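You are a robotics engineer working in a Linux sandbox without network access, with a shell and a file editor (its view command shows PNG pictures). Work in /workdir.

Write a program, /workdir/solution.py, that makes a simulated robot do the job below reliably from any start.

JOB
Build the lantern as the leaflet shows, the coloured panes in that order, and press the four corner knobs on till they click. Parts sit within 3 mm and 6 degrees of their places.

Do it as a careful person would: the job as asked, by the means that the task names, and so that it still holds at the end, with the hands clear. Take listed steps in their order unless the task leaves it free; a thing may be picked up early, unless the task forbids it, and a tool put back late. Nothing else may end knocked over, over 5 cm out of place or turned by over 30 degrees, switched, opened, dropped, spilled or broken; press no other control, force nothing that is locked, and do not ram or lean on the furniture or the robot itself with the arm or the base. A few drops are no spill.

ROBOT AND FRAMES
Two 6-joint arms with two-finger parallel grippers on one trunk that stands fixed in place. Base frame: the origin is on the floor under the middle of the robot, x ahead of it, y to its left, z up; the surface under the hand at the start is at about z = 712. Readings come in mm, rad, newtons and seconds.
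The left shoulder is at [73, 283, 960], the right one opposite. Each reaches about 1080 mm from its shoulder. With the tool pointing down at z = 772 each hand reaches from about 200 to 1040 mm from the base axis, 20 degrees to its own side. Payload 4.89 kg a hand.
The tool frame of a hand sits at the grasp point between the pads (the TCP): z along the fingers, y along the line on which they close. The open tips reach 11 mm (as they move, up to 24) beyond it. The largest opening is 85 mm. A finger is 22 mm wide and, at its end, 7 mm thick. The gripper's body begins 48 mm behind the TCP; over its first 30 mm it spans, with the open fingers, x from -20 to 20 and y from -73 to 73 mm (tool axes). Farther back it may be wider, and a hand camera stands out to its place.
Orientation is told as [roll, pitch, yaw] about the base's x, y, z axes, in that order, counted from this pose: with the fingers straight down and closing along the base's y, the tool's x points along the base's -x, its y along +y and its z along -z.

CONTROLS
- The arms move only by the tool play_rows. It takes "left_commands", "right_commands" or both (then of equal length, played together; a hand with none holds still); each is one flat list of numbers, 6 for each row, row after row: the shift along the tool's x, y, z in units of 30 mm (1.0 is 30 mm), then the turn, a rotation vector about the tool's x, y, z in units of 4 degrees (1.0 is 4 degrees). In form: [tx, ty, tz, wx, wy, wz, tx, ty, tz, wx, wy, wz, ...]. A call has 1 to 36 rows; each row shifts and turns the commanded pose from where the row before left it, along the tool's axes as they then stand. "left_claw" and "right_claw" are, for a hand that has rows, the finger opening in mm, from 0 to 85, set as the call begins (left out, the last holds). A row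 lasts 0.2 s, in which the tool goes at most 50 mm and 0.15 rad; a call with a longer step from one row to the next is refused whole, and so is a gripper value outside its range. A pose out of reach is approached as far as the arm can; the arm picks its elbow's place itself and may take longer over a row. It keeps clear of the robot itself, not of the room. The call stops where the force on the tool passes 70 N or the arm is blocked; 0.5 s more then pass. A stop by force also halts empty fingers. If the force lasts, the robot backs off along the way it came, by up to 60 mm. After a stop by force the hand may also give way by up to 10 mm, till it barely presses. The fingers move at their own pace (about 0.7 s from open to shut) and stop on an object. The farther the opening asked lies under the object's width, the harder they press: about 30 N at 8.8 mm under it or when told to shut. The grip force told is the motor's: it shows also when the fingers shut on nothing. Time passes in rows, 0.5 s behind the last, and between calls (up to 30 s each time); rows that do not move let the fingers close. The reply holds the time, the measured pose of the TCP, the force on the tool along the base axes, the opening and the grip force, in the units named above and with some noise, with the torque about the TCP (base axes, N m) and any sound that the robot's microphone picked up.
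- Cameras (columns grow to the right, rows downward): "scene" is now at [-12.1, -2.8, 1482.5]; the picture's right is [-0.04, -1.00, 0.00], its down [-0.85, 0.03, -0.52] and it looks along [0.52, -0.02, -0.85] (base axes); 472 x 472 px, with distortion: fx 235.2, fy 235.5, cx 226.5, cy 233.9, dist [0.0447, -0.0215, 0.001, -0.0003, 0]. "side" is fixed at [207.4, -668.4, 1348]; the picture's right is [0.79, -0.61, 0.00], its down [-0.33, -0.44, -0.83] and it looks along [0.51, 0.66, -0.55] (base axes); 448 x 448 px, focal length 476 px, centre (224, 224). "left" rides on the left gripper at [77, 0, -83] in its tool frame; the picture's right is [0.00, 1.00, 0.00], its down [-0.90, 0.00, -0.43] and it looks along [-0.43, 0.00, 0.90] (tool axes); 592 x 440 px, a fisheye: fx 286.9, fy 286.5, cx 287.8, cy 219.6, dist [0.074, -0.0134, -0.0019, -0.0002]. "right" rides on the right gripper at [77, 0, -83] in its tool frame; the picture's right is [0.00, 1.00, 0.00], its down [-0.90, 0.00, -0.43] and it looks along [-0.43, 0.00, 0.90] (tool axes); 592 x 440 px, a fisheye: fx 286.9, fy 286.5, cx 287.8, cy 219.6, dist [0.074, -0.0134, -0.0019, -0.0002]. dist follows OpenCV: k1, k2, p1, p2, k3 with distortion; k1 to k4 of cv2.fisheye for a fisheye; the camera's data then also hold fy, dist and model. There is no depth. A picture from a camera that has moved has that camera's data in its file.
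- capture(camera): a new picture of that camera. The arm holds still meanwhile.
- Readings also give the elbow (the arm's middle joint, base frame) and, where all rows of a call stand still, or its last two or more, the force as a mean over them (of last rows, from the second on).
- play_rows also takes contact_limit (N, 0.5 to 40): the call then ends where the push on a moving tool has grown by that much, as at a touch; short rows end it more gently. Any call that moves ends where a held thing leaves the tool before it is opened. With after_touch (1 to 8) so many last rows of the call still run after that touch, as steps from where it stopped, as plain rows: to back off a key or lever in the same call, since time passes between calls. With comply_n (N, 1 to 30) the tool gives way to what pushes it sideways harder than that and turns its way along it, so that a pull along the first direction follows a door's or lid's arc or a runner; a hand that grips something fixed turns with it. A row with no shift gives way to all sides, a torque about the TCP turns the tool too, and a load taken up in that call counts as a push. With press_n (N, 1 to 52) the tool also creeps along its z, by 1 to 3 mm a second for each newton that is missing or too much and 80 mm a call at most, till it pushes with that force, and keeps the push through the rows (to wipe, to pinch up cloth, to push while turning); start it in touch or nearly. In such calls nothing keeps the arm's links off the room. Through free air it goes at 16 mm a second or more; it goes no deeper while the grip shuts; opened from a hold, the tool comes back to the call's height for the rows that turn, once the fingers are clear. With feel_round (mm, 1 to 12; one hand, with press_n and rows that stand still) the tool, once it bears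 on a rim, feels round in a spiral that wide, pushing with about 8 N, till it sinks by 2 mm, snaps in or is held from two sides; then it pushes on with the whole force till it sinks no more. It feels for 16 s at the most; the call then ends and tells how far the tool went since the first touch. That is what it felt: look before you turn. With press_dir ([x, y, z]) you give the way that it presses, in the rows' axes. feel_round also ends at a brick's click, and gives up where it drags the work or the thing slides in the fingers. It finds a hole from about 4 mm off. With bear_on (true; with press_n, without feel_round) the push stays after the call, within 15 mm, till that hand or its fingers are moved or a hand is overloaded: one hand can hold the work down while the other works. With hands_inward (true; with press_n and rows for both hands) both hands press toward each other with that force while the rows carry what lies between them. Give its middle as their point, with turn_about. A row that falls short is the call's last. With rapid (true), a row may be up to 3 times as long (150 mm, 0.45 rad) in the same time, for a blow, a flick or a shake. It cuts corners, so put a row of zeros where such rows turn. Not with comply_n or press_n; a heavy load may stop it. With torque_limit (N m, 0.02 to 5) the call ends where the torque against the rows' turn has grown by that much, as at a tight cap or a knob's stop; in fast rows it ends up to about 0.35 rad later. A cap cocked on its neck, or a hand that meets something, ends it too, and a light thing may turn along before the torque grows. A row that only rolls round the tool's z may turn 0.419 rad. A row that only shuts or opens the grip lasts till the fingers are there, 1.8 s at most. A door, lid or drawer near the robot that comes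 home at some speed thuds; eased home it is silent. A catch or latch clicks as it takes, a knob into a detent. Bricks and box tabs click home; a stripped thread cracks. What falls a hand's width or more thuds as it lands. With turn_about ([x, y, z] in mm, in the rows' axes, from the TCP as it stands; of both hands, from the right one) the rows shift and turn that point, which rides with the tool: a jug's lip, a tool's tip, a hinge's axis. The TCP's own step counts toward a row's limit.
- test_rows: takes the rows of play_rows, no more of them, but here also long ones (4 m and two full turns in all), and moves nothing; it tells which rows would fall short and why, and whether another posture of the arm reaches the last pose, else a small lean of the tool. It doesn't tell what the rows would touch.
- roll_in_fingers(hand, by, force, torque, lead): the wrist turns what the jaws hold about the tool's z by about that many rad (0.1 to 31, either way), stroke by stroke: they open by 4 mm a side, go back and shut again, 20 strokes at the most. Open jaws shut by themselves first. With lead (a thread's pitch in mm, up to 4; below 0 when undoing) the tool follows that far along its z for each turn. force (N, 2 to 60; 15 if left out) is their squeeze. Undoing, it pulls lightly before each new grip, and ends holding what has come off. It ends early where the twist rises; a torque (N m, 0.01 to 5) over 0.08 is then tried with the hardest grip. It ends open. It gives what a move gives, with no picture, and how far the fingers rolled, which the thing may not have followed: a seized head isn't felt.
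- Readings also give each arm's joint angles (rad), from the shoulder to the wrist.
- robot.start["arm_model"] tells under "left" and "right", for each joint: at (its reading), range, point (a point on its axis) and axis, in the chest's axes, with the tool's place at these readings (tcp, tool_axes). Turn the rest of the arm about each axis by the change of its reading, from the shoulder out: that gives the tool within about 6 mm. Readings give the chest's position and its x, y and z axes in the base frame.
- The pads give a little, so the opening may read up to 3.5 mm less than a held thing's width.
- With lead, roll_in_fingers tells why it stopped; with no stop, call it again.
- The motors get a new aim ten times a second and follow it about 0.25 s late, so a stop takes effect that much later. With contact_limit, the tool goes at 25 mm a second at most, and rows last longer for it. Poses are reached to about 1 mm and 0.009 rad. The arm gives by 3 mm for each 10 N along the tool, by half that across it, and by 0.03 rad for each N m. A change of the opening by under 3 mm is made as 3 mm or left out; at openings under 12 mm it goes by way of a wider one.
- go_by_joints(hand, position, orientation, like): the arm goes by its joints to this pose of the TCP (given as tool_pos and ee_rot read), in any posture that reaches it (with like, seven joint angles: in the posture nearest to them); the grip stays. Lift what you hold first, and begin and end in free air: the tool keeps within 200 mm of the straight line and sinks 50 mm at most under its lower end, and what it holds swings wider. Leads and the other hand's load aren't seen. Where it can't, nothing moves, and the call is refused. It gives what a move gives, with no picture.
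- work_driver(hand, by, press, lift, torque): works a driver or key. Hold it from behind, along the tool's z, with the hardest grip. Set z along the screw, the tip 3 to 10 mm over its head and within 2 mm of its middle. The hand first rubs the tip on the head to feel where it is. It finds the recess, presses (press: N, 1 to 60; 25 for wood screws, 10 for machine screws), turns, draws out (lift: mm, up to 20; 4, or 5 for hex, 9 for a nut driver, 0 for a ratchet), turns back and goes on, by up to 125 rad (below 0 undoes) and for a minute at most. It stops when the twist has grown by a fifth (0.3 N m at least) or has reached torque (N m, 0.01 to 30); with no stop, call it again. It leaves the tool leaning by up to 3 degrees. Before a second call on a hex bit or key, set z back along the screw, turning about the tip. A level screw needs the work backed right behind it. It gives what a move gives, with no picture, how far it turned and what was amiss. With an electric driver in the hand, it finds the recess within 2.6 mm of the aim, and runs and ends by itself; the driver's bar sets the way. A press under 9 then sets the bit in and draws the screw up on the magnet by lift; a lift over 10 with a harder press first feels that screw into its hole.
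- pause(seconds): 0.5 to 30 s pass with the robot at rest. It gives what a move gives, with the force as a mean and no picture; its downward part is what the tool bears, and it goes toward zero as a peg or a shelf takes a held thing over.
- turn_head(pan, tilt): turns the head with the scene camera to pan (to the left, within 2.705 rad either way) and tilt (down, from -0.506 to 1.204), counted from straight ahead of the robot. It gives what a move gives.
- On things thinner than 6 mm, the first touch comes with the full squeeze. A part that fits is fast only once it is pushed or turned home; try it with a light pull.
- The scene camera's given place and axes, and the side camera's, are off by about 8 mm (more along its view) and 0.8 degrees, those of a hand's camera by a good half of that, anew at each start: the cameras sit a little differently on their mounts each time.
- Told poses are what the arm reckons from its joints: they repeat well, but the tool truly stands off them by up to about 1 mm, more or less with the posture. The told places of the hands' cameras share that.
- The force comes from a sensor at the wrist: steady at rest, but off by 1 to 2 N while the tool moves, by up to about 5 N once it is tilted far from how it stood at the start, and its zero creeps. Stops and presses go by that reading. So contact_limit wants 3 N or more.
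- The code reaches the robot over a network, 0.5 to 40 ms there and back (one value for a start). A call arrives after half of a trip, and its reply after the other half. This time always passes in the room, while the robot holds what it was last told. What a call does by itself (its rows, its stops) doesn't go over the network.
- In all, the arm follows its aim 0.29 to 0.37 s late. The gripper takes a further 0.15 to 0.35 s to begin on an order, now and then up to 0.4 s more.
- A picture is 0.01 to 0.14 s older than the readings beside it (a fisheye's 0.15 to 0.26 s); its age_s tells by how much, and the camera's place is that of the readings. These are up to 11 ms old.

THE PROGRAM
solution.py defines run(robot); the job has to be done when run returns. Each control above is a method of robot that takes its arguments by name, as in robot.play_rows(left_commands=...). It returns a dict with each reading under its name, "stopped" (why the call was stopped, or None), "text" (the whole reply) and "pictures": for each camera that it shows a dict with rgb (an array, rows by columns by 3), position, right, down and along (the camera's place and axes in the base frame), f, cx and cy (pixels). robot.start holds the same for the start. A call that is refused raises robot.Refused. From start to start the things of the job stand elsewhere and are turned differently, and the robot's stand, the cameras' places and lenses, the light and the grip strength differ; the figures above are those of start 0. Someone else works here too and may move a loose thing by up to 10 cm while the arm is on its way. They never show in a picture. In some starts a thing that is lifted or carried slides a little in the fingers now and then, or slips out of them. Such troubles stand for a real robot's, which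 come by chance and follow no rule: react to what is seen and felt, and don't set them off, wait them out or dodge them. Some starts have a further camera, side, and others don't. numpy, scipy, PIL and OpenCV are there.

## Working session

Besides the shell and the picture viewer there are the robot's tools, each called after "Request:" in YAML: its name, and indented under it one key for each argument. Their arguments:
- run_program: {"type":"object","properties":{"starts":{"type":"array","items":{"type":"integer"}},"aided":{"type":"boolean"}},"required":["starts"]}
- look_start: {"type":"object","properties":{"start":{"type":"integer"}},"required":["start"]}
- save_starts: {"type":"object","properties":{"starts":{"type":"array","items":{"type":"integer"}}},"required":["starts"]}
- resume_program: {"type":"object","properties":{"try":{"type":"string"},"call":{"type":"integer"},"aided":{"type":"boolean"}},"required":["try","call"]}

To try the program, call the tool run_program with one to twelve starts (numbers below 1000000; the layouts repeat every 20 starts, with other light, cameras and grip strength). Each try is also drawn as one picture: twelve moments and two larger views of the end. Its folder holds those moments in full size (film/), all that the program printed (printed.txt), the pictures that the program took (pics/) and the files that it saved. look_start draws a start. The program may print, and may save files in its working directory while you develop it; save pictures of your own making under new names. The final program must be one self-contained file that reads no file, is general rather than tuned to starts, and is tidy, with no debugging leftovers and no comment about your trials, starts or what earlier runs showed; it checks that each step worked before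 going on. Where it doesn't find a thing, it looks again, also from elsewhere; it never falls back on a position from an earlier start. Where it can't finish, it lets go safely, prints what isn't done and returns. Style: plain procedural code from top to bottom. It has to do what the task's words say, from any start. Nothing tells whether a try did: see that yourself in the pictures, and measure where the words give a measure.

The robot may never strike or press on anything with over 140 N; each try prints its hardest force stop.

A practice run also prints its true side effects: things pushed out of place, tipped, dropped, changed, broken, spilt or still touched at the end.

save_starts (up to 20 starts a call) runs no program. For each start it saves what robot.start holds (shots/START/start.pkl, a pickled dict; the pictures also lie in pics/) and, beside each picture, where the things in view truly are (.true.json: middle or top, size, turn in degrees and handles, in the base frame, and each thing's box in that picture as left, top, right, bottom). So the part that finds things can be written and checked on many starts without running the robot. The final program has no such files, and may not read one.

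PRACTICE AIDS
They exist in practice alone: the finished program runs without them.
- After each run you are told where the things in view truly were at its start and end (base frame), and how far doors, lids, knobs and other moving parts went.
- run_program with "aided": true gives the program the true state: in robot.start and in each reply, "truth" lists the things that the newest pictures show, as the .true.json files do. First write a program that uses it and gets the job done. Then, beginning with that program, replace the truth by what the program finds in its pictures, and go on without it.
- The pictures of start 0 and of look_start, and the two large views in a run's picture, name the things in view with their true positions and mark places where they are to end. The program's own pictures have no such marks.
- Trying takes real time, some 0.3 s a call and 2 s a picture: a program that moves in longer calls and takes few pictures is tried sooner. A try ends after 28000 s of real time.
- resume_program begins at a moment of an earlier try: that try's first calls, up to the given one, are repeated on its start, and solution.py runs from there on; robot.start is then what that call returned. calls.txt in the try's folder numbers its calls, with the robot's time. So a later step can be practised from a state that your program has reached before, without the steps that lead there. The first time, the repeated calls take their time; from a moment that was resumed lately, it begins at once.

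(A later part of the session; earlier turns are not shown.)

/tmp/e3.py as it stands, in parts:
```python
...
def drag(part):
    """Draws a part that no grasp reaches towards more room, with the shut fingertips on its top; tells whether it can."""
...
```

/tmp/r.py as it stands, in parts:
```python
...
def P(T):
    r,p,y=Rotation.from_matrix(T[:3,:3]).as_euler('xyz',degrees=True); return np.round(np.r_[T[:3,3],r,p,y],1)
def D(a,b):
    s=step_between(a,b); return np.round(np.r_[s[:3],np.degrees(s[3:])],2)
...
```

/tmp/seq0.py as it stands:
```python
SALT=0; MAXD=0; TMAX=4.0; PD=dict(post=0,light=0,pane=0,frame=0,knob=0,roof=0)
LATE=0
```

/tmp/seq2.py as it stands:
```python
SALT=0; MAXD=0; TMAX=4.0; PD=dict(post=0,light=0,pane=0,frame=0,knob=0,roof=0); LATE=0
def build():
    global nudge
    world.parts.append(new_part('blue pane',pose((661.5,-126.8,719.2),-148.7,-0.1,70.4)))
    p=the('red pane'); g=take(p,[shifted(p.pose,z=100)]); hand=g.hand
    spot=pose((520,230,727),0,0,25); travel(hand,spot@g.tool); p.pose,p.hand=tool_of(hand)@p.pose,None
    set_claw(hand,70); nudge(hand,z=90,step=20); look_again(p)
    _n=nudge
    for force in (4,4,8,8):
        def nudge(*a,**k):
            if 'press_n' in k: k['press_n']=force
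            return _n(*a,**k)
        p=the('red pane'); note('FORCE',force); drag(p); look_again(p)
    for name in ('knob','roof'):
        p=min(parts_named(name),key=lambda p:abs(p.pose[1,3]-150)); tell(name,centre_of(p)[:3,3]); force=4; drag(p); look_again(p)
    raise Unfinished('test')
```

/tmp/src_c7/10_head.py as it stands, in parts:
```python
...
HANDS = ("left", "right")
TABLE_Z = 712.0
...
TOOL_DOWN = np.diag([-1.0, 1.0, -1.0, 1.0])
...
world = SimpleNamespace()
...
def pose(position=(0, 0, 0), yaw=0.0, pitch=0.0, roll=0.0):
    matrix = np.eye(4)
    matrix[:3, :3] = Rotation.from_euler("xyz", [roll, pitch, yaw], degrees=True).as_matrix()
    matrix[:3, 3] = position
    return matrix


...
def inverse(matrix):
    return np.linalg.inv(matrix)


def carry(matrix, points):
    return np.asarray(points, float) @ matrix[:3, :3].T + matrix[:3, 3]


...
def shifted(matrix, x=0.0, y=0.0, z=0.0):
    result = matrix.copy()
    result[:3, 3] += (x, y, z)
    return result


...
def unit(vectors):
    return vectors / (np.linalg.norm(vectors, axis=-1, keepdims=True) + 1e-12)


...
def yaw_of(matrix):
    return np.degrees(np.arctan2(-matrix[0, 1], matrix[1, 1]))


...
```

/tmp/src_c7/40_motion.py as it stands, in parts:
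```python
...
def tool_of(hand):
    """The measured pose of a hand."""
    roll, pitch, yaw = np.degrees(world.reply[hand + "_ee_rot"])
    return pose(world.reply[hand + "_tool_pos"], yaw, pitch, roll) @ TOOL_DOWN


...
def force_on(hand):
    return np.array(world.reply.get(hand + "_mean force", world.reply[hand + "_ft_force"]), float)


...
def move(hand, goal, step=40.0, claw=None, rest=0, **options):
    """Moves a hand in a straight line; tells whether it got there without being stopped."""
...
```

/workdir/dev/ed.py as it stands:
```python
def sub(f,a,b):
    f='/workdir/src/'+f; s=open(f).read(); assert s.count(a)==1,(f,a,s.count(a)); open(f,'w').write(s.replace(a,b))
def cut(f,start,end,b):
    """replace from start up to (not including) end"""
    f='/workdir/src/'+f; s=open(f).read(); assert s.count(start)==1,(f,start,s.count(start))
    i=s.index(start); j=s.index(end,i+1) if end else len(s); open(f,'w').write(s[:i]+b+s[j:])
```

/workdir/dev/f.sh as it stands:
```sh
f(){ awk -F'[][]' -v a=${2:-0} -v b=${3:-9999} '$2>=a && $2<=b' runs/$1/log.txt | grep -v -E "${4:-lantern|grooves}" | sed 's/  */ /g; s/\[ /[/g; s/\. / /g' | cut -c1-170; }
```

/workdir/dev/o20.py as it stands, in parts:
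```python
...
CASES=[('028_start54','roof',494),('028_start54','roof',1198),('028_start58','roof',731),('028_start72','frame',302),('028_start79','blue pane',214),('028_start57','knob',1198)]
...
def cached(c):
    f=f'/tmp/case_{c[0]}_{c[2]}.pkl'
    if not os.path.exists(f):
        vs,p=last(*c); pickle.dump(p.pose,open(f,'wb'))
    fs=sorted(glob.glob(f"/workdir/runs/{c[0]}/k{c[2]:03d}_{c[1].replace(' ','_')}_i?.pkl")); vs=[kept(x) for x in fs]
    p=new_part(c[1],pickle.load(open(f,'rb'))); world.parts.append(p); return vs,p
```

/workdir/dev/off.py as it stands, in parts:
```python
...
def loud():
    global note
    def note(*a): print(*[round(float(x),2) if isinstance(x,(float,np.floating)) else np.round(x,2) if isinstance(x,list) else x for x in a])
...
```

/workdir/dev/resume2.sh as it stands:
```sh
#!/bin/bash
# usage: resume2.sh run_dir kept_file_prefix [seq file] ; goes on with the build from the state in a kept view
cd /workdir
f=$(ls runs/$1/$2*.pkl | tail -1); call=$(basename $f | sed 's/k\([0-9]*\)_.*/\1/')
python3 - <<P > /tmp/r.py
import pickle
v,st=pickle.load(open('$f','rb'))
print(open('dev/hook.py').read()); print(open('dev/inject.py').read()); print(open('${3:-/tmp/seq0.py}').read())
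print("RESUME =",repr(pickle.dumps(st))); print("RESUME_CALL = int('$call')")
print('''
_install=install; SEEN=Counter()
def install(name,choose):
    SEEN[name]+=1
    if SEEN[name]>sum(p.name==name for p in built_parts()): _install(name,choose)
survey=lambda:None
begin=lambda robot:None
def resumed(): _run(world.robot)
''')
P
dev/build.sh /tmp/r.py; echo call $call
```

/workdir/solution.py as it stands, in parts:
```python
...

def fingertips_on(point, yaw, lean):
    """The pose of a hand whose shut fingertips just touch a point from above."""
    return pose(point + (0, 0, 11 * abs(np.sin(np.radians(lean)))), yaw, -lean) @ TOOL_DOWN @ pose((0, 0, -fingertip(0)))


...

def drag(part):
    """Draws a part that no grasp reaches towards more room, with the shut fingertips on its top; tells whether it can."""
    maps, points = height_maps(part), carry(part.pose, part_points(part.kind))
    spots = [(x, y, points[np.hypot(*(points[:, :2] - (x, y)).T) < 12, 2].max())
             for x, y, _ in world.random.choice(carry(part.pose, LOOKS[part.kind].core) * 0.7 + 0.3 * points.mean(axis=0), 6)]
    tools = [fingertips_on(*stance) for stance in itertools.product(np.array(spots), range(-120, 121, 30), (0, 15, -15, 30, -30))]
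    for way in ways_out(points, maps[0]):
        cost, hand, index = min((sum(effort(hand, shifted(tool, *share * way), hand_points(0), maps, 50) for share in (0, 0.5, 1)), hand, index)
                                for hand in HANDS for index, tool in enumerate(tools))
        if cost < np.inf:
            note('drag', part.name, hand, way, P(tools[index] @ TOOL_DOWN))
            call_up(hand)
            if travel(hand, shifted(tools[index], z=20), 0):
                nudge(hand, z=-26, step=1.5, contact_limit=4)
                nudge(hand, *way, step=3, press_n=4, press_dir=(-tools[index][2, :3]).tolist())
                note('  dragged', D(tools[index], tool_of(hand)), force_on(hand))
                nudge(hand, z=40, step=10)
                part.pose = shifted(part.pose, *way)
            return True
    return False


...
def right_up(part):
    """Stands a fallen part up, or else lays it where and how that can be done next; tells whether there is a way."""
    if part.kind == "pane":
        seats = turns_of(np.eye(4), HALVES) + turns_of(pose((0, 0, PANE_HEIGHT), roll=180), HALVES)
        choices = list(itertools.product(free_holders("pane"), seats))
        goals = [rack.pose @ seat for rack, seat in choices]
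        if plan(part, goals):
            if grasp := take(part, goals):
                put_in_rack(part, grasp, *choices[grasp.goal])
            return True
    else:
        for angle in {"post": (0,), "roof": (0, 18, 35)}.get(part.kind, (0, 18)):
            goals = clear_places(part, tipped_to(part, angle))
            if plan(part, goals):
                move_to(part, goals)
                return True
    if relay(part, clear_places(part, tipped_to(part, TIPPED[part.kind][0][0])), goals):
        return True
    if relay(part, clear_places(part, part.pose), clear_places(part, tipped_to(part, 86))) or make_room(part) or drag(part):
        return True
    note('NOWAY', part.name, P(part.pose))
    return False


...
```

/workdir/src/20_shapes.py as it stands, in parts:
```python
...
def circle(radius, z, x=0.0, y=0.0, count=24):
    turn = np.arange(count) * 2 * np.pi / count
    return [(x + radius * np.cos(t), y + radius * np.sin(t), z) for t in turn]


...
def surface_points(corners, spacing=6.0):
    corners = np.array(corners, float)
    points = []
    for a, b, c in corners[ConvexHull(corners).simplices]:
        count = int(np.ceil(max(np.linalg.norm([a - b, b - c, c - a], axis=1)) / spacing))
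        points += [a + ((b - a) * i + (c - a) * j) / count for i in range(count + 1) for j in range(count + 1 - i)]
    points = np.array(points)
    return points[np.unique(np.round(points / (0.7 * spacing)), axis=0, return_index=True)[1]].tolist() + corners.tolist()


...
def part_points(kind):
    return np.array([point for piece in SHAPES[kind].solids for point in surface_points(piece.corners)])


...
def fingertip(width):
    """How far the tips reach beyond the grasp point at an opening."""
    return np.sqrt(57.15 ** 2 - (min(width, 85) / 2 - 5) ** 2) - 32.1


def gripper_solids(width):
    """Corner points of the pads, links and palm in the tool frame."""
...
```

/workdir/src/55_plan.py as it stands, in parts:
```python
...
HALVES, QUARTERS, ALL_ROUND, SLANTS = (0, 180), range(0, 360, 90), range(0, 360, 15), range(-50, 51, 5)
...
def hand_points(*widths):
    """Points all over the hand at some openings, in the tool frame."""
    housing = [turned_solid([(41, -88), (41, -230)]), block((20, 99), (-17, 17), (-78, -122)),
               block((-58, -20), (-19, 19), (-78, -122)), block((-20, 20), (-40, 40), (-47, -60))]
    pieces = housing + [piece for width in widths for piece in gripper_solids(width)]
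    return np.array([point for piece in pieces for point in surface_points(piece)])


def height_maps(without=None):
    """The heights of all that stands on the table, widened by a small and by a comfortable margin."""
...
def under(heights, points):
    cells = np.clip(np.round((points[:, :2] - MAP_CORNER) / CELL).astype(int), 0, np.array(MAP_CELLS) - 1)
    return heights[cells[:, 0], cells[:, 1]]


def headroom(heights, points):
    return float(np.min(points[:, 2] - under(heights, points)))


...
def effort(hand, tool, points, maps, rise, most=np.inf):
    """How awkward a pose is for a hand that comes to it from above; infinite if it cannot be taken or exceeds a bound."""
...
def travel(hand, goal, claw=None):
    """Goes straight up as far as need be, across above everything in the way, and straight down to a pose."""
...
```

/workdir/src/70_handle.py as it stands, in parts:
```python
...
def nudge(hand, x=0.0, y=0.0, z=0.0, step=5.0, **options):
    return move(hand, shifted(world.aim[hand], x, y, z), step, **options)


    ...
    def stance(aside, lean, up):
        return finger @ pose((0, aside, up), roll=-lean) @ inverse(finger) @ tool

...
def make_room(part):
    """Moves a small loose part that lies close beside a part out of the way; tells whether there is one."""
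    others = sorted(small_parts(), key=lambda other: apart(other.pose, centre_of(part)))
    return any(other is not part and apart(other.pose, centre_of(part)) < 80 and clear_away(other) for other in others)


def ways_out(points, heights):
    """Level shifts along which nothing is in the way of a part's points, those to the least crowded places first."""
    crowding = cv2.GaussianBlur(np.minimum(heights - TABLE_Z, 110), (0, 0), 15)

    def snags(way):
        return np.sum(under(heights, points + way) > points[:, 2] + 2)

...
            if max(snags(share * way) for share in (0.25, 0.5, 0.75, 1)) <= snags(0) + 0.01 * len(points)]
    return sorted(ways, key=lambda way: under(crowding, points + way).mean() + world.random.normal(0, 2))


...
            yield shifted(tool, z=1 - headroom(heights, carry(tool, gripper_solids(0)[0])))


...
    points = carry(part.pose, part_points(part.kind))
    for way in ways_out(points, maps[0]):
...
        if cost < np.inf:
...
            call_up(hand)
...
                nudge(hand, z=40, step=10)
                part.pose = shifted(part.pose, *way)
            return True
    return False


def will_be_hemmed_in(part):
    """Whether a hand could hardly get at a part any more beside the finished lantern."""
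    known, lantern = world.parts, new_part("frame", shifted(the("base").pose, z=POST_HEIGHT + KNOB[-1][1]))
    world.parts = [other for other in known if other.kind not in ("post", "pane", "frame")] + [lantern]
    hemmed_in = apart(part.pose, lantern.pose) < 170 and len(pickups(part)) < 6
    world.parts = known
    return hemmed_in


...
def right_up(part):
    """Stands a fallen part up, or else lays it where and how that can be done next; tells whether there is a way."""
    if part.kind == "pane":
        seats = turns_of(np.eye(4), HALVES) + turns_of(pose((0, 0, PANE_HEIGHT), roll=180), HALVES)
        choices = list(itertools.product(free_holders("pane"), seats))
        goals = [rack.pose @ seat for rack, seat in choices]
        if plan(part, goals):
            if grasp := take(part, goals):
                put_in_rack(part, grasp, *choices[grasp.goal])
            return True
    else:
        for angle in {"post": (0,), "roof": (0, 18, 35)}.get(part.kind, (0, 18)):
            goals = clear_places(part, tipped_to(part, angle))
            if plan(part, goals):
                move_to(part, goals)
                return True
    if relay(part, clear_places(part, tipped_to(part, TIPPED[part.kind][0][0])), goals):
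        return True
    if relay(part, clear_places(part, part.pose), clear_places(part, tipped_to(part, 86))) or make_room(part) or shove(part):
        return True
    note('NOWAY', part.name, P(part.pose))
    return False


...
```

```bash
cd /workdir; . dev/f.sh; f 030_start79 0 9999 "lantern|grooves|stray|tilt|AGAIN|found|loose" | head -70
```

```text
[214] MARK survey t 382.8 cpu 0
[214] take red pane right 1.2 [730.9 -304.9 796.8 0 0 91 ] -> [727.7 -304.6 896.7 -2.3 0.3 91 ]
[222] gripped 2.8 26.5 [-1.26 0.13 0.3 ] -0.15 1.05
[235] TRUE red pane [522.0, 177.0, 719.0] -176.0 90 EST [521.6 176.72 719.02]
[235] FORCE 4
[241] TRUE red pane [522.0, 177.0, 719.0] -176.0 90 EST [521.74 176.86 719.35]
[241] FORCE 4
[241] drag red pane left [4.59 -11.09 0 ] [499 164.3 742.9 0 0 -30 ]
[245] dragged [-10.23 -5.85 1.01 -0.11 -0.11 -0.32] [-0.7 2.8 2.7]
[259] TRUE red pane [585.0, 137.0, 719.0] -175.0 90 EST [584.65 136.71 719.17]
[259] FORCE 8
[265] TRUE red pane [585.0, 137.0, 719.0] -175.0 90 EST [584.4 136.54 719.02]
[265] FORCE 8
[271] TRUE red pane [585.0, 137.0, 719.0] -175.0 90 EST [584.52 136.69 719.25]
[271] TRUE knob [685.0, 152.0, 728.0] -106.0 0 EST [684.78 152.09 727.94]
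[271] drag knob left [-4.59 -11.09 0 ] [684.6 148.6 762.8 0 0 -30 ]
[275] dragged [-1.7 -11.38 -1.33 -0.17 -0.11 -0.09] [0.2 -0.1 6.9]
[283] TRUE knob [685.0, 152.0, 728.0] -102.0 0 EST [684.88 151.75 727.72]
[283] TRUE roof [497.0, -363.0, 744.0] 136.0 0 EST [497.97 -362.96 743.54]
[283] drag roof right [-41.57 -17.22 0 ] [507 -371.8 794.5 0 0 0 ]
[287] dragged [42.17 -18.47 2.35 0.4 -0.23 0 ] [1.1 0.6 -0.7]
[294] TRUE roof [497.0, -365.0, 744.0] 132.0 0 EST [496.86 -364.96 745.33]
[294] UNFINISHED test
```

```bash
cd /workdir; cat > /tmp/e4.py <<'E'
exec(open('/workdir/dev/ed.py').read())
cut('70_handle.py','def fingertips_on(point','def will_be_hemmed_in','''def ways_out(points, heights):
    """Level shifts along which nothing is in the way of a part's points, those to the least crowded places first."""
    crowding = cv2.GaussianBlur(np.minimum(heights - TABLE_Z, 110), (0, 0), 15)

    def snags(way):
        return np.sum(under(heights, points + way) > points[:, 2] + 2)

    ways = [way for length in (15, 30, 55) for way in np.array(circle(length, 0, count=16))
            if max(snags(share * way) for share in (0.25, 0.5, 0.75, 1)) <= snags(0) + 0.01 * len(points)]
    return sorted(ways, key=lambda way: under(crowding, points + way).mean() + world.random.normal(0, 2))


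def pushing_poses(points, way, heights):
    """Poses of a hand whose shut fingertips stand on the ground just behind a part's points, to push them some way."""
    ahead = pose(points.mean(axis=0), np.degrees(np.arctan2(way[1], way[0])))
    along, aside, _ = carry(inverse(ahead), points).T
    for lane in np.ptp(aside) * np.array([0, 0.15, -0.15]):
        spot = carry(ahead, (along[np.abs(aside - lane) < 14].min() - 16, lane, 0))
        for turn, lean in itertools.product(QUARTERS, (0, 15, -15, 30, -30)):
            tool = pose(spot, yaw_of(ahead) + turn, lean) @ TOOL_DOWN @ pose((0, 0, -fingertip(0)))
            yield shifted(tool, z=1 - headroom(heights, carry(tool, gripper_solids(0)[0]) ))


def shove(part):
    """Pushes a part that no grasp reaches towards more room, with the shut fingertips; tells whether it can."""
    maps, all_maps, fist = height_maps(part), height_maps(), hand_points(0)
    points = carry(part.pose, part_points(part.kind))
    for way in ways_out(points, maps[0]):
        stroke = way + 7 * unit(way)
        stances = [(effort(hand, tool, fist, all_maps, 50) + sum(effort(hand, shifted(tool, *share * stroke), fist, maps, 50) for share in (0.3, 0.6, 1)),
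                    hand, tool) for tool in pushing_poses(points, way, maps[0]) for hand in HANDS]
        cost, hand, tool = min(stances, key=lambda stance: stance[0])
        if cost < np.inf:
            note('shove', part.name, hand, way, P(tool @ TOOL_DOWN))
            call_up(hand)
            if travel(hand, shifted(tool, z=20), 0):
                nudge(hand, z=-24, step=1.5, contact_limit=4)
                move(hand, shifted(tool_of(hand), z=1))
                nudge(hand, *stroke, step=3, contact_limit=10)
                note('  shoved', D(tool, tool_of(hand)), force_on(hand))
                nudge(hand, *-5 * unit(way))
                nudge(hand, z=40, step=10)
                part.pose = shifted(part.pose, *way)
            return True
    return False


''')
sub('70_handle.py','make_room(part) or drag(part)','make_room(part) or shove(part)')
sub('70_handle.py','                drag(part)\n','                shove(part)\n')
sub('70_handle.py','gripper_solids(0)[0]) ))','gripper_solids(0)[0])))')
E
python3 /tmp/e4.py; grep -n "drag" src/*.py; cat > /tmp/a5.py <<'E'
exec(open('/workdir/dev/o20.py').read())
call_up=lambda h:0; travel=lambda *a:False
for c in (CASES[4],CASES[5],CASES[3],('028_start54','roof',530)):
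    note=lambda *a:0
    vs,p=cached(c); loud()
    for i in range(3): t=time.time(); print(shove(p),round(time.time()-t))
E
timeout 400 python3 -u /tmp/a5.py
```

```text
shove blue pane left [ -5.74 -13.86   0.  ] [668.12 -20.53 774.21   0.     0.   -22.5 ]
True 0
shove blue pane left [ -5.74 -13.86   0.  ] [668.12 -20.53 774.21   0.     0.   -22.5 ]
True 0
shove blue pane left [ -5.74 -13.86   0.  ] [668.12 -20.53 774.21   0.     0.   -22.5 ]
True 0
shove knob right [-21.05  50.81   0.  ] [722.22  15.51 860.4    0.     0.    22.5 ]
True 0
shove knob right [ 0. 30.  0.] [712.13  13.79 879.97   0.     0.    90.  ]
True 0
shove knob right [ 0. 55.  0.] [712.13  13.79 879.97   0.     0.    90.  ]
True 0
shove frame left [ -0. -30.   0.] [ 642.88 -137.53  848.58    0.      0.    -90.  ]
True 0
shove frame right [-50.81 -21.05   0.  ] [ 717.09 -149.58  866.28    0.      0.     22.5 ]
True 0
shove frame left [-21.05 -50.81   0.  ] [ 663.44 -130.67  848.58    0.      0.   -112.5 ]
True 0
shove roof right [ -0. -15.   0.] [ 582.14 -184.39  745.82    0.     30.     -0.  ]
True 0
shove roof right [-27.72 -11.48   0.  ] [ 604.87 -201.69  761.83    0.      0.     22.5 ]
True 0
shove roof right [-5.74 13.86  0.  ] [ 580.63 -283.08  745.65    0.     15.    -67.5 ]
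True 0
```

```bash
cd /workdir; cat > /tmp/e5.py <<'E'
exec(open('/workdir/dev/ed.py').read())
cut('70_handle.py','def pushing_poses(points','def shove','''def pushing_poses(points, way, heights):
    """Poses of a hand whose shut fingertips stand on the ground just behind a part's points, to push them some way."""
    ahead, pads = pose(points.mean(axis=0), np.degrees(np.arctan2(way[1], way[0]))), np.vstack(gripper_solids(0)[:2])
    along, aside, _ = carry(inverse(ahead), points).T
    for lane in np.ptp(aside) * np.array([0, 0.15, -0.15]):
        in_lane = np.abs(aside - lane) < 12
        rear = along[in_lane].min()
        top = points[in_lane & (along < rear + 12), 2].max()
        for turn, lean in itertools.product(QUARTERS, (0, 15, -15, 30, -30)):
            tips = pose(carry(ahead, (rear - 16, lane, 0)), yaw_of(ahead) + turn, lean)
            tool = tips @ TOOL_DOWN @ pose((0, 0, -fingertip(0)))
            tool = shifted(tool, z=1 - headroom(heights, carry(tool, pads)))
            if carry(tool, pads)[:, 2].min() < top + 0.3:
                yield tool


''')
cut('70_handle.py','        stances = [(effort(hand, tool, fist, all_maps','            note(\'shove\'','''        options = []
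        for tool, hand in itertools.product(pushing_poses(points, way, maps[0]), HANDS):
            costs = [effort(hand, shifted(tool, *share * stroke), fist, maps if share else all_maps, 50) for share in (0, 0.3, 0.6, 1)]
            options += [(sum(costs), hand, tool)] * bool(sum(costs) < np.inf)
        if options:
            _, hand, tool = min(options, key=lambda option: option[0])
''')
E
python3 /tmp/e5.py; sed -n '/^def shove/,/^def will_be/p' src/70_handle.py; timeout 400 python3 -u /tmp/a5.py; sed -i 's/drag(p)/shove(p)/g; s/for force in (4,4,8,8)/for force in (4,4,4)/' /tmp/seq2.py; sed -i "s/    raise Unfinished('test')/    for i in range(6):\n        p=the('blue pane'); look_again(p); p=the('blue pane'); note('PICKUPS',len(pickups(p))); shove(p)\n    look_again(p); raise Unfinished('test')/" /tmp/seq2.py; dev/resume2.sh 028_start79 k214 /tmp/seq2.py
```

```text
def shove(part):
    """Pushes a part that no grasp reaches towards more room, with the shut fingertips; tells whether it can."""
    maps, all_maps, fist = height_maps(part), height_maps(), hand_points(0)
    points = carry(part.pose, part_points(part.kind))
    for way in ways_out(points, maps[0]):
        stroke = way + 7 * unit(way)
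        options = []
        for tool, hand in itertools.product(pushing_poses(points, way, maps[0]), HANDS):
            costs = [effort(hand, shifted(tool, *share * stroke), fist, maps if share else all_maps, 50) for share in (0, 0.3, 0.6, 1)]
            options += [(sum(costs), hand, tool)] * bool(sum(costs) < np.inf)
        if options:
            _, hand, tool = min(options, key=lambda option: option[0])
            note('shove', part.name, hand, way, P(tool @ TOOL_DOWN))
            call_up(hand)
            if travel(hand, shifted(tool, z=20), 0):
                nudge(hand, z=-24, step=1.5, contact_limit=4)
                move(hand, shifted(tool_of(hand), z=1))
                nudge(hand, *stroke, step=3, contact_limit=10)
                note('  shoved', D(tool, tool_of(hand)), force_on(hand))
                nudge(hand, *-5 * unit(way))
                nudge(hand, z=40, step=10)
                part.pose = shifted(part.pose, *way)
            return True
    return False


def will_be_hemmed_in(part):
shove blue pane left [ -5.74 -13.86   0.  ] [668.12 -20.53 774.21   0.     0.   -22.5 ]
True 0
shove blue pane left [ -5.74 -13.86   0.  ] [668.12 -20.53 774.21   0.     0.   -22.5 ]
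True 0
shove blue pane left [ -5.74 -13.86   0.  ] [668.12 -20.53 774.21   0.     0.   -22.5 ]
True 0
shove knob left [-21.05  50.81   0.  ] [723.49  29.48 757.7    0.   -30.   -67.5 ]
True 0
shove knob left [-21.05  50.81   0.  ] [723.49  29.48 757.7    0.   -30.   -67.5 ]
True 0
shove knob left [-21.05  50.81   0.  ] [723.49  29.48 757.7    0.   -30.   -67.5 ]
True 0
shove frame left [ -0. -30.   0.] [ 642.88 -137.53  848.58    0.      0.    -90.  ]
True 0
shove frame left [ 21.05 -50.81   0.  ] [ 645.66 -136.48  848.58    0.      0.    -67.5 ]
True 0
shove frame left [-21.05 -50.81   0.  ] [ 685.92 -126.82  850.31    0.      0.    -22.5 ]
True 0
shove roof right [ -0. -15.   0.] [ 582.14 -184.39  745.82    0.     30.     -0.  ]
True 0
shove roof right [-27.72 -11.48   0.  ] [ 604.87 -201.69  761.83    0.      0.     22.5 ]
True 0
shove roof right [-5.74 13.86  0.  ] [ 580.6  -283.01  745.65    0.     15.    -67.5 ]
True 0
2157 solution.py
call 214
```

```bash
cd /workdir; cat > /tmp/e6.py <<'E'
exec(open('/workdir/dev/ed.py').read())
sub('20_shapes.py','np.unique(np.round(points / (0.7 * spacing))','np.unique(np.floor(points / (0.7 * spacing))')
sub('70_handle.py','''        top = points[in_lane & (along < rear + 12), 2].max()
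''','''        highest = 0.75 * points[in_lane & (along < rear + 12), 2].max() + 0.25 * points[:, 2].min()
''')
sub('70_handle.py','< top + 0.3:','< highest:')
sub('70_handle.py','''            options += [(sum(costs), hand, tool)] * bool(sum(costs) < np.inf)
''','''            if sum(costs) < np.inf:
                options.append((sum(costs), hand, tool))
''')
E
python3 /tmp/e6.py; timeout 400 python3 -u /tmp/a5.py | head -4;  dev/resume2.sh 028_start79 k214 /tmp/seq2.py
```

```text
shove blue pane right [13.86  5.74  0.  ] [ 577.35 -116.29  762.03    0.    -15.     22.5 ]
True 0
shove blue pane right [13.86  5.74  0.  ] [ 577.35 -116.29  762.03    0.    -15.     22.5 ]
True 0
2158 solution.py
call 214Traceback (most recent call last):
  File "/tmp/a5.py", line 6, in <module>
    for i in range(3): t=time.time(); print(shove(p),round(time.time()-t))
                                            ~~~~~^^^
  File "/workdir/src/70_handle.py", line 362, in shove
    note('shove', part.name, hand, way, P(tool @ TOOL_DOWN))
    ~~~~^^^^^^^^^^^^^^^^^^^^^^^^^^^^^^^^^^^^^^^^^^^^^^^^^^^^
  File "<string>", line 73, in note
BrokenPipeError: [Errno 32] Broken pipe
```

Request:
resume_program:
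  try: "028_start79"
  call: 214
  aided: true

```text
start 79: the program ran to its end; ended at 904 s after 158 calls; force stops 0; side effects: none; picture: runs/031_start79/film.png
truly, at the start (base frame, mm): grooved lantern post middle [725.0, 330.0, 778.0], turned -90.0 degrees; grooved lantern post middle [725.0, 260.0, 778.0], turned -90.0 degrees; grooved lantern post middle [650.0, 330.0, 778.0], turned 0.0 degrees; grooved lantern post middle [650.0, 260.0, 778.0], turned 0.0 degrees; red resin pane middle [729.0, -305.0, 763.0], turned -90.0 degrees; yellow resin pane middle [659.0, -170.0, 763.0], turned -90.0 degrees; green resin pane middle [729.0, -170.0, 763.0], turned -90.0 degrees; blue resin pane middle [659.0, -305.0, 763.0], turned -90.0 degrees; battery tea light middle [616.0, 122.0, 736.0], turned -55.0 degrees; lantern top frame middle [540.0, -170.0, 730.0], turned -90.0 degrees; copper lantern roof middle [497.0, -363.0, 744.0], turned 136.0 degrees; corner knob middle [685.0, 152.0, 728.0], turned -106.0 degrees; corner knob middle [423.0, -44.0, 722.0], turned 29.0 degrees; corner knob middle [746.0, 418.0, 722.0], turned 13.0 degrees; corner knob middle [462.0, 96.0, 722.0], turned 126.0 degrees; felt pen middle [963.0, 286.0, 1010.0], turned -100.0 degrees
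truly, at the end (base frame, mm): grooved lantern post middle [607.0, -44.0, 783.0], turned -180.0 degrees; grooved lantern post middle [702.0, -47.0, 782.0], turned -90.0 degrees; grooved lantern post middle [702.0, 47.0, 782.0], turned 0.0 degrees; grooved lantern post middle [608.0, 46.0, 782.0], turned 91.0 degrees; red resin pane middle [526.0, 156.0, 719.0], turned 177.0 degrees; yellow resin pane middle [658.0, -172.0, 763.0], turned -90.0 degrees; green resin pane middle [730.0, -170.0, 763.0], turned -90.0 degrees; blue resin pane middle [651.0, -88.0, 733.0], turned -159.0 degrees; battery tea light middle [655.0, 0.0, 747.0], turned -101.0 degrees; lantern top frame middle [540.0, -163.0, 730.0], turned -97.0 degrees; copper lantern roof middle [480.0, -392.0, 743.0], turned 147.0 degrees; corner knob middle [678.0, 166.0, 728.0], turned -100.0 degrees; corner knob middle [423.0, -44.0, 722.0], turned 29.0 degrees; corner knob middle [746.0, 418.0, 722.0], turned 13.0 degrees; corner knob middle [462.0, 96.0, 722.0], turned 126.0 degrees
truly, parts that move: middle desk unit top drawer slides from 0 (shut) to 313 (open) mm: 0 at the start, 0 to 0 on the way, 0 at the end
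Stopped: test
Not built in: 1 x frame, 1 x blue pane, 1 x green pane, 1 x yellow pane, 1 x red pane, 1 x roof, 4 x knob
```

```bash
cd /workdir; . dev/f.sh; f 031_start79 0 9999 "lantern|grooves|stray|tilt|AGAIN|found|loose|FORCE" | head -70
```

```text
[214] MARK survey t 382.8 cpu 0
[214] take red pane right 1.2 [730.9 -304.9 796.8 0 0 91 ] -> [727.7 -304.6 896.7 -2.3 0.3 91 ]
[222] gripped 2.8 26.5 [-1.22 0.04 -0.14] 0.08 0.93
[235] TRUE red pane [519.0, 184.0, 719.0] 180.0 90 EST [518.53 183.38 719.07]
[235] shove red pane right [-13.86 -5.74 0 ] [578.7 227.1 743.5 0 0 112.5]
[241] shoved [1.81 20.89 0.42 0.17 0.06 -0.09] [-0.2 0.5 -0.1]
[257] TRUE red pane [534.0, 111.0, 719.0] 180.0 90 EST [533.95 111.01 719.06]
[257] shove red pane left [38.89 38.89 0 ] [478.9 56 743.5 0 0 -45 ]
[262] shoved [-1.83 62.42 -1.18 0.23 -0.23 -0.14] [-1.6 -1.7 4.1]
[271] TRUE red pane [540.0, 117.0, 719.0] 179.0 90 EST [539.02 116.54 719.2 ]
[271] shove red pane right [-21.05 50.81 0 ] [541.1 50.8 745.5 0 -15 22.5]
[277] shoved [-0.51 60.93 1.61 0.38 -0.47 -0.29] [1.7 -3.6 4.1]
[287] TRUE red pane [526.0, 156.0, 719.0] 177.0 90 EST [525.27 155.56 719.11]
[287] TRUE knob [685.0, 152.0, 728.0] -106.0 0 EST [684.78 152.09 727.94]
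[287] shove knob right [-5.74 13.86 0 ] [691.9 127.7 743.5 0 0 22.5]
[293] shoved [2.15 19.3 1.82 0.69 -0 -0.02] [0.8 -3.6 3.8]
[303] TRUE knob [678.0, 166.0, 728.0] -100.0 0 EST [678.34 166.16 727.68]
[303] TRUE roof [497.0, -363.0, 744.0] 136.0 0 EST [497.97 -362.96 743.54]
[303] shove roof right [-21.21 -21.21 0 ] [525.2 -321.5 743.5 0 0 45 ]
[309] shoved [37.28 -0.48 0.62 0.29 -0.17 0.08] [0.5 0.4 -0.4]
[318] TRUE roof [480.0, -392.0, 743.0] 147.0 8 EST [480.05 -391.48 743.96]
[324] TRUE blue pane [640.0, -91.0, 734.0] -150.0 71 EST [639.99 -90.32 733.74]
[324] PICKUPS 0
[324] shove blue pane left [13.86 5.74 0 ] [584.2 -113.4 760 0 0 -67.5]
[330] shoved [-0.04 22.92 2.63 0.11 -0.29 -0.01] [-0.5 -0.4 0.5]
[340] TRUE blue pane [651.0, -88.0, 733.0] -159.0 71 EST [650.74 -87.16 733 ]
[340] PICKUPS 0
[346] TRUE blue pane [651.0, -88.0, 733.0] -159.0 71 EST [650.63 -87.69 733.31]
[346] PICKUPS 0
[352] TRUE blue pane [651.0, -88.0, 733.0] -159.0 71 EST [650.82 -87.81 733.45]
[352] PICKUPS 0
[358] TRUE blue pane [651.0, -88.0, 733.0] -159.0 71 EST [650.62 -87.55 733.3 ]
[358] PICKUPS 0
[364] TRUE blue pane [651.0, -88.0, 733.0] -159.0 71 EST [650.81 -87.53 732.97]
[364] PICKUPS 0
[370] TRUE blue pane [651.0, -88.0, 733.0] -159.0 71 EST [650.97 -87.87 733.43]
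[370] UNFINISHED test
```

```bash
cd /workdir; sed -i 's/move(hand, shifted(tool_of(hand), z=1))/move(hand, shifted(tool_of(hand), z=0.4))/' src/70_handle.py; dev/resume2.sh 028_start72 k302
```

```text
2142 solution.py
call 302
```

Request:
resume_program:
  try: "028_start72"
  call: 302
  aided: true

```text
start 72: the program ran to its end; ended at 861 s after 198 calls; force stops 0; side effects: none; picture: runs/032_start72/film.png
truly, at the start (base frame, mm): grooved lantern post middle [725.0, 230.0, 778.0], turned -90.0 degrees; grooved lantern post middle [725.0, 160.0, 778.0], turned -90.0 degrees; grooved lantern post middle [650.0, 230.0, 778.0], turned 0.0 degrees; grooved lantern post middle [650.0, 160.0, 778.0], turned 0.0 degrees; red resin pane middle [729.0, -405.0, 763.0], turned -90.0 degrees; yellow resin pane middle [659.0, -270.0, 763.0], turned -90.0 degrees; green resin pane middle [729.0, -270.0, 763.0], turned -90.0 degrees; blue resin pane middle [659.0, -405.0, 763.0], turned -90.0 degrees; battery tea light middle [633.0, 26.0, 736.0], turned 76.0 degrees; lantern top frame middle [540.0, -270.0, 730.0], turned -90.0 degrees; copper lantern roof middle [519.0, -118.0, 744.0], turned -142.0 degrees; corner knob middle [521.0, 71.0, 728.0], turned -62.0 degrees; corner knob middle [463.0, -45.0, 722.0], turned 98.0 degrees; corner knob middle [598.0, 182.0, 728.0], turned -105.0 degrees; corner knob middle [504.0, 32.0, 728.0], turned 69.0 degrees; lantern project board middle [615.0, -100.0, 724.0], turned -90.0 degrees
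truly, at the end (base frame, mm): grooved lantern post middle [608.0, -147.0, 782.0], turned -178.0 degrees; grooved lantern post middle [703.0, -148.0, 782.0], turned -90.0 degrees; grooved lantern post middle [703.0, -53.0, 782.0], turned 0.0 degrees; grooved lantern post middle [608.0, -53.0, 782.0], turned 90.0 degrees; red resin pane middle [608.0, -100.0, 779.0], turned 90.0 degrees; yellow resin pane middle [656.0, -147.0, 779.0], turned 180.0 degrees; green resin pane middle [703.0, -100.0, 779.0], turned -90.0 degrees; blue resin pane middle [655.0, -53.0, 779.0], turned 180.0 degrees; battery tea light middle [655.0, -100.0, 747.0], turned 45.0 degrees; lantern top frame middle [655.0, -100.0, 831.0], turned 90.0 degrees; copper lantern roof middle [656.0, -100.0, 854.0], turned 180.0 degrees; corner knob middle [608.0, -147.0, 845.0], turned -77.0 degrees; corner knob middle [703.0, -148.0, 845.0], turned 127.0 degrees; corner knob middle [703.0, -53.0, 845.0], turned -119.0 degrees; corner knob middle [608.0, -53.0, 845.0], turned 55.0 degrees
truly, parts that move: left desk unit top drawer slides from 0 (shut) to 313 (open) mm: 0 at the start, 0 to 0 on the way, 0 at the end; middle desk unit top drawer slides from 0 (shut) to 313 (open) mm: 0 at the start, 0 to 0 on the way, 0 at the end
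The lantern is built.
```

```bash
cd /workdir; python3 dev/sum.py 032; . dev/f.sh; f 032_start72 0 9999 "lantern|grooves|stray|tilt|AGAIN|found|knob|press" | head -24;  dev/resume2.sh 028_start54 k483
```

```text
72: frR1 knR1 * knR1 * knR1 * knR1 * roR1 DONE 491 t 839.2 cpu 89
[302] MARK survey t 493.4 cpu 1
[302] MARK posts t 493.4 cpu 1
[302] MARK light t 493.4 cpu 1
[302] MARK panes t 493.4 cpu 1
[319] take frame right 20.8 [602.2 -205.3 782.3 -0.3 -33 99.7] -> [657.1 -56.5 847.9 -0.1 36.2 -0.2]
[322] loose frame [0.8, 0.72] [641.9 -177.1 773.3 69 0 9.6] 69.05
[325] loose frame [0.79, 0.71] [641.9 -177 773.3 69.1 0 9.6] 69.08
[329] gripped 32.1 35.8 [-0.25 -1.06 1.05] 0.66 -0.4
[334] held frame 0.63 [0.63, 0.6] [0.39 -0.25 -0.32 0.02 0.22 -0.12]
[336] held frame 0.7 [0.7, 0.61] [-0.15 -0.24 -0.62 0.14 0.27 -0.14]
[339] probe [0 0] True [0.33 0.39 -5.16] [1.1 -0.6 -0.2] [0.04 0.43 -0.16]
[341] seated False [0.27 0.29 0.82] [1.1 -0.8 1.1]
[344] check frame 0.72 [-0.21 -0.03 0.65 -0.07 0.22 0.27]
[344] MARK frame t 593.2 cpu 52
[354] gripped 18.4 35.8 [-0.32 -0.72 0.16] 0.92 0.04
[363] probe [0 0] True [0.02 0.39 -5.09] [0 -1.1 0.3] [0.05 0.06 -0.3 ]
[364] seated False [0.02 0.89 1.91] [-0.4 -1.2 1.3]
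[372] !! None {'heard': 'snap'}
[382] gripped 18.9 35.5 [-0.18 -0.49 0.32] 0.12 0.23
[392] probe [0 -1] True [0.33 0.1 -4.43] [0.1 -1 0.3] [0.14 -0.04 -0.36]
[393] seated False [0.13 0.2 2.37] [0.3 -1.1 1 ]
[403] !! None {'heard': 'snap'}
[415] gripped 18.9 35.4 [0.12 -1.37 0.27] -0.04 -0.34
[425] probe [-1 -1] True [-0.64 0.02 -3.68] [0.6 -1.1 2.6] [0.13 -0.14 -0.11]
2142 solution.py
call 483
```

Request:
resume_program:
  try: "028_start54"
  call: 483
  aided: true

```text
start 54: the program ran to its end; ended at 921 s after 43 calls; force stops 0; side effects: none; picture: runs/033_start54/film.png
truly, at the start (base frame, mm): grooved lantern post middle [675.0, 280.0, 778.0], turned -90.0 degrees; grooved lantern post middle [675.0, 210.0, 778.0], turned -90.0 degrees; grooved lantern post middle [600.0, 280.0, 778.0], turned 0.0 degrees; grooved lantern post middle [600.0, 210.0, 778.0], turned 0.0 degrees; red resin pane middle [679.0, -355.0, 763.0], turned -90.0 degrees; yellow resin pane middle [609.0, -220.0, 763.0], turned -90.0 degrees; green resin pane middle [679.0, -220.0, 763.0], turned -90.0 degrees; blue resin pane middle [609.0, -355.0, 763.0], turned -90.0 degrees; battery tea light middle [532.0, 141.0, 736.0], turned 18.0 degrees; lantern top frame middle [490.0, -220.0, 730.0], turned -90.0 degrees; copper lantern roof middle [428.0, -353.0, 744.0], turned 179.0 degrees; corner knob middle [572.0, 326.0, 728.0], turned 62.0 degrees; corner knob middle [622.0, 326.0, 728.0], turned 104.0 degrees; corner knob middle [599.0, 59.0, 728.0], turned -132.0 degrees; corner knob middle [441.0, 297.0, 728.0], turned 65.0 degrees; twine roll middle [923.0, -161.0, 1034.0], turned -90.0 degrees
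truly, at the end (base frame, mm): grooved lantern post middle [558.0, -97.0, 782.0], turned 180.0 degrees; grooved lantern post middle [652.0, -98.0, 782.0], turned -90.0 degrees; grooved lantern post middle [652.0, -3.0, 782.0], turned -2.0 degrees; grooved lantern post middle [558.0, -3.0, 782.0], turned 90.0 degrees; red resin pane middle [558.0, -51.0, 779.0], turned -90.0 degrees; yellow resin pane middle [605.0, -98.0, 779.0], turned 0.0 degrees; green resin pane middle [652.0, -51.0, 779.0], turned -90.0 degrees; blue resin pane middle [604.0, -3.0, 779.0], turned 180.0 degrees; battery tea light middle [605.0, -50.0, 747.0], turned -24.0 degrees; lantern top frame middle [605.0, -50.0, 831.0], turned 0.0 degrees; copper lantern roof middle [606.0, -51.0, 854.0], turned -180.0 degrees; corner knob middle [652.0, -3.0, 845.0], turned 46.0 degrees; corner knob middle [558.0, -97.0, 845.0], turned 29.0 degrees; corner knob middle [652.0, -98.0, 845.0], turned -115.0 degrees; corner knob middle [558.0, -3.0, 845.0], turned 50.0 degrees
The lantern is built.
```

```bash
cd /workdir; python3 dev/sum.py 033; . dev/f.sh; f 033_start54 0 9999 "lantern|grooves|MARK|tilt|AGAIN" | head -40
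```

```text
54: roR1 DONE 519 t 903.0 cpu 28
[499] stray roof [580.8 -95.6] [36.36 28.72] 0.66 [581.3 -98.4 852.4 26 0.1 96.6] 25.99
[499] found roof 0.66 [581.3 -98.4 852.4 26 0.1 96.6]
[499] take roof right 5.6 [602.8 -95.8 896.7 -0.1 26 6.5] -> [605.8 -50.7 883.3 -0.1 -0 -0.1]
[501] loose roof [0.82, 0.74] [581.2 -98.2 853.6 25.4 -0 96.3] 25.42
[504] loose roof [0.79, 0.71] [581.2 -98.2 853.6 25.5 0 96.4] 25.45
[507] gripped 19.6 43.5 [0.17 0.14 -0.51] -0.24 0.54
[510] held roof 0.72 [0.72, 0.65] [-0.19 -0.06 1.16 -0.75 -1.04 1.35]
[512] held roof 0.74 [0.74, 0.66] [0.12 -0.09 0.74 -0.94 -1.34 0.99]
[515] probe [0 0] True [0.03 -0.27 -3.98] [-0.1 -0.1 3.9] [-0.17 -0.13 0.2 ]
[516] seated False [0.13 -0.27 0.92] [-0.2 -0.1 0 ]
[519] check roof 0.71 [-0.55 -0.88 0.49 -0.72 -0.11 0.36]
[525] final [('base', [0.42, 0.56]), ('fram', [0.65, 0.78]), ('blue', []), ('gree', []), ('yell', []), ('red ', []), ('post', [0.7]), ('post', [0.82, 0.7]), ('post', [0.7
```

```bash
cd /workdir; cat > dev/final.py <<'E'
"""src/*.py without the development calls -> argv[1]"""
import ast,glob,sys,re,builtins
text=''.join(open(f).read() for f in sorted(glob.glob('/workdir/src/[0-9]*.py'))); lines=text.split('\n'); drop=set()
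def dev(n):
    if isinstance(n,ast.Expr) and isinstance(n.value,ast.Call) and getattr(n.value.func,'id','') in('note','keep','mark'): return True
    return isinstance(n,(ast.For,ast.If)) and not n.orelse and all(map(dev,n.body))
for n in ast.walk(ast.parse(text)):
    if dev(n): drop|=set(range(n.lineno-1,n.end_lineno))
out='\n'.join(l for i,l in enumerate(lines) if i not in drop).rstrip('\n')+'\n'
tree=ast.parse(out); open(sys.argv[1],'w').write(out)
top=set()
for n in tree.body:
    if isinstance(n,(ast.FunctionDef,ast.ClassDef)): top.add(n.name)
    elif isinstance(n,(ast.Import,ast.ImportFrom)): top|={a.asname or a.name for a in n.names}
    else: top|={m.id for m in ast.walk(n) if isinstance(m,ast.Name) and isinstance(m.ctx,ast.Store)}
loads={m.id for m in ast.walk(tree) if isinstance(m,ast.Name) and isinstance(m.ctx,ast.Load)}
print('unused top:',top-loads)
for f in tree.body:
    if isinstance(f,ast.FunctionDef):
        st={m.id for m in ast.walk(f) if isinstance(m,ast.Name) and isinstance(m.ctx,ast.Store)}|{m.arg for m in ast.walk(f) if isinstance(m,ast.arg)}|{m.name for m in ast.walk(f) if isinstance(m,(ast.FunctionDef,ast.ExceptHandler)) and m is not f and m.name}
        ld={m.id for m in ast.walk(f) if isinstance(m,ast.Name) and isinstance(m.ctx,ast.Load)}
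        if st-ld-{'_'}: print('unused in',f.name,st-ld-{'_'})
        if ld-st-top-set(dir(builtins)): print('UNDEFINED in',f.name,ld-st-top-set(dir(builtins)))
        if st&top: print('shadows in',f.name,st&top)
L=out.split('\n'); print(len(L),'lines; over 120:',sum(len(l)>120 for l in L),'over 130:',sum(len(l)>130 for l in L),'max',max(map(len,L)))
E
python3 dev/final.py /tmp/final.py; awk 'length>130{print FILENAME":"FNR": "$0}' src/*.py | grep -v "note(" | cut -c5-200
```

```text
unused top: {'run', '_'}
shadows in shifted {'z', 'y', 'x'}
shadows in at_height {'z'}
shadows in square {'z', 'y', 'x'}
shadows in circle {'z', 'y', 'x'}
shadows in turned_solid {'z'}
shadows in turned_edges {'z'}
shadows in board_shape {'y', 'x', '_'}
shadows in base_shape {'y', 'x'}
shadows in post_shape {'y', 'x'}
shadows in frame_shape {'y', 'x'}
shadows in camera_pose {'_'}
shadows in bearing {'y', 'x'}
shadows in wrist_joints {'y', 'x', '_'}
shadows in turn_to_grooves {'y', 'x', '_'}
shadows in coloured_poses {'_'}
shadows in home_in {'_'}
shadows in find_close {'_'}
shadows in height_maps {'_'}
shadows in grasps_of {'z', 'x', '_'}
shadows in park {'_'}
shadows in calibrate {'_'}
shadows in survey {'y', 'x'}
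shadows in search {'_'}
shadows in nudge {'z', 'y', 'x'}
shadows in hover_over {'_'}
shadows in take {'z', 'x', '_'}
unused in feel_in {'free'}
shadows in feel_in {'_'}
unused in slide_home {'free'}
shadows in pushing_poses {'_'}
shadows in shove {'_'}
shadows in press_knob {'_'}
shadows in next_post {'y', 'x'}
shadows in next_knob {'y', 'x'}
shadows in build {'_'}
shadows in look_over {'_'}
2007 lines; over 120: 57 over 130: 8 max 145
20_shapes.py:36:     rings = np.array([circle(max(radius, 1e-3), z, count=count) for radius, z in [(0, profile[0][1]), *profile, (0, profile[-1][1])]])
20_shapes.py:126:     bore = [(a, b, (a + b) * (1, 1, 0) + (0, 0, -4), (a + b) * (1, 1, 0) + (0, 0, 4), 0.4) for a, b in np.array(loop(circle(3.2, -0.1)))]
20_shapes.py:198:     return SimpleNamespace(name=name, kind=name.split()[-1], pose=place, hand=hand, grasp=None, holder=None, built=False, studied=False)
20_shapes.py:218:     link = (block((-14, 14), (inner + 2.5, inner + 30), (tip - 44, tip - 54)) + block((-14, 14), (inner + 2.5, inner + 14), (tip - 36,))
50_find.py:289:     return max(-np.min(np.max(points @ piece.planes[:, :3].T + piece.planes[:, 3], axis=1)) for piece in SHAPES[other.kind].solids)
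60_survey.py:28:     adopt([(score * tint_share([view], part), part) for view in views for score, part in candidates([view], "base", work_area())], 0.5)
70_handle.py:26:     for across, swings, slack, handicap in (((0,), (0,), 1, 0), (spread_of(4, 1), spread_of(15, 1.5), 3, 0.25 if part.kind == "knob" else 0.08)):
70_handle.py:357:             costs = [effort(hand, shifted(tool, *share * stroke), fist, maps if share else all_maps, 50) for share in (0, 0.3, 0.6, 1)]
```

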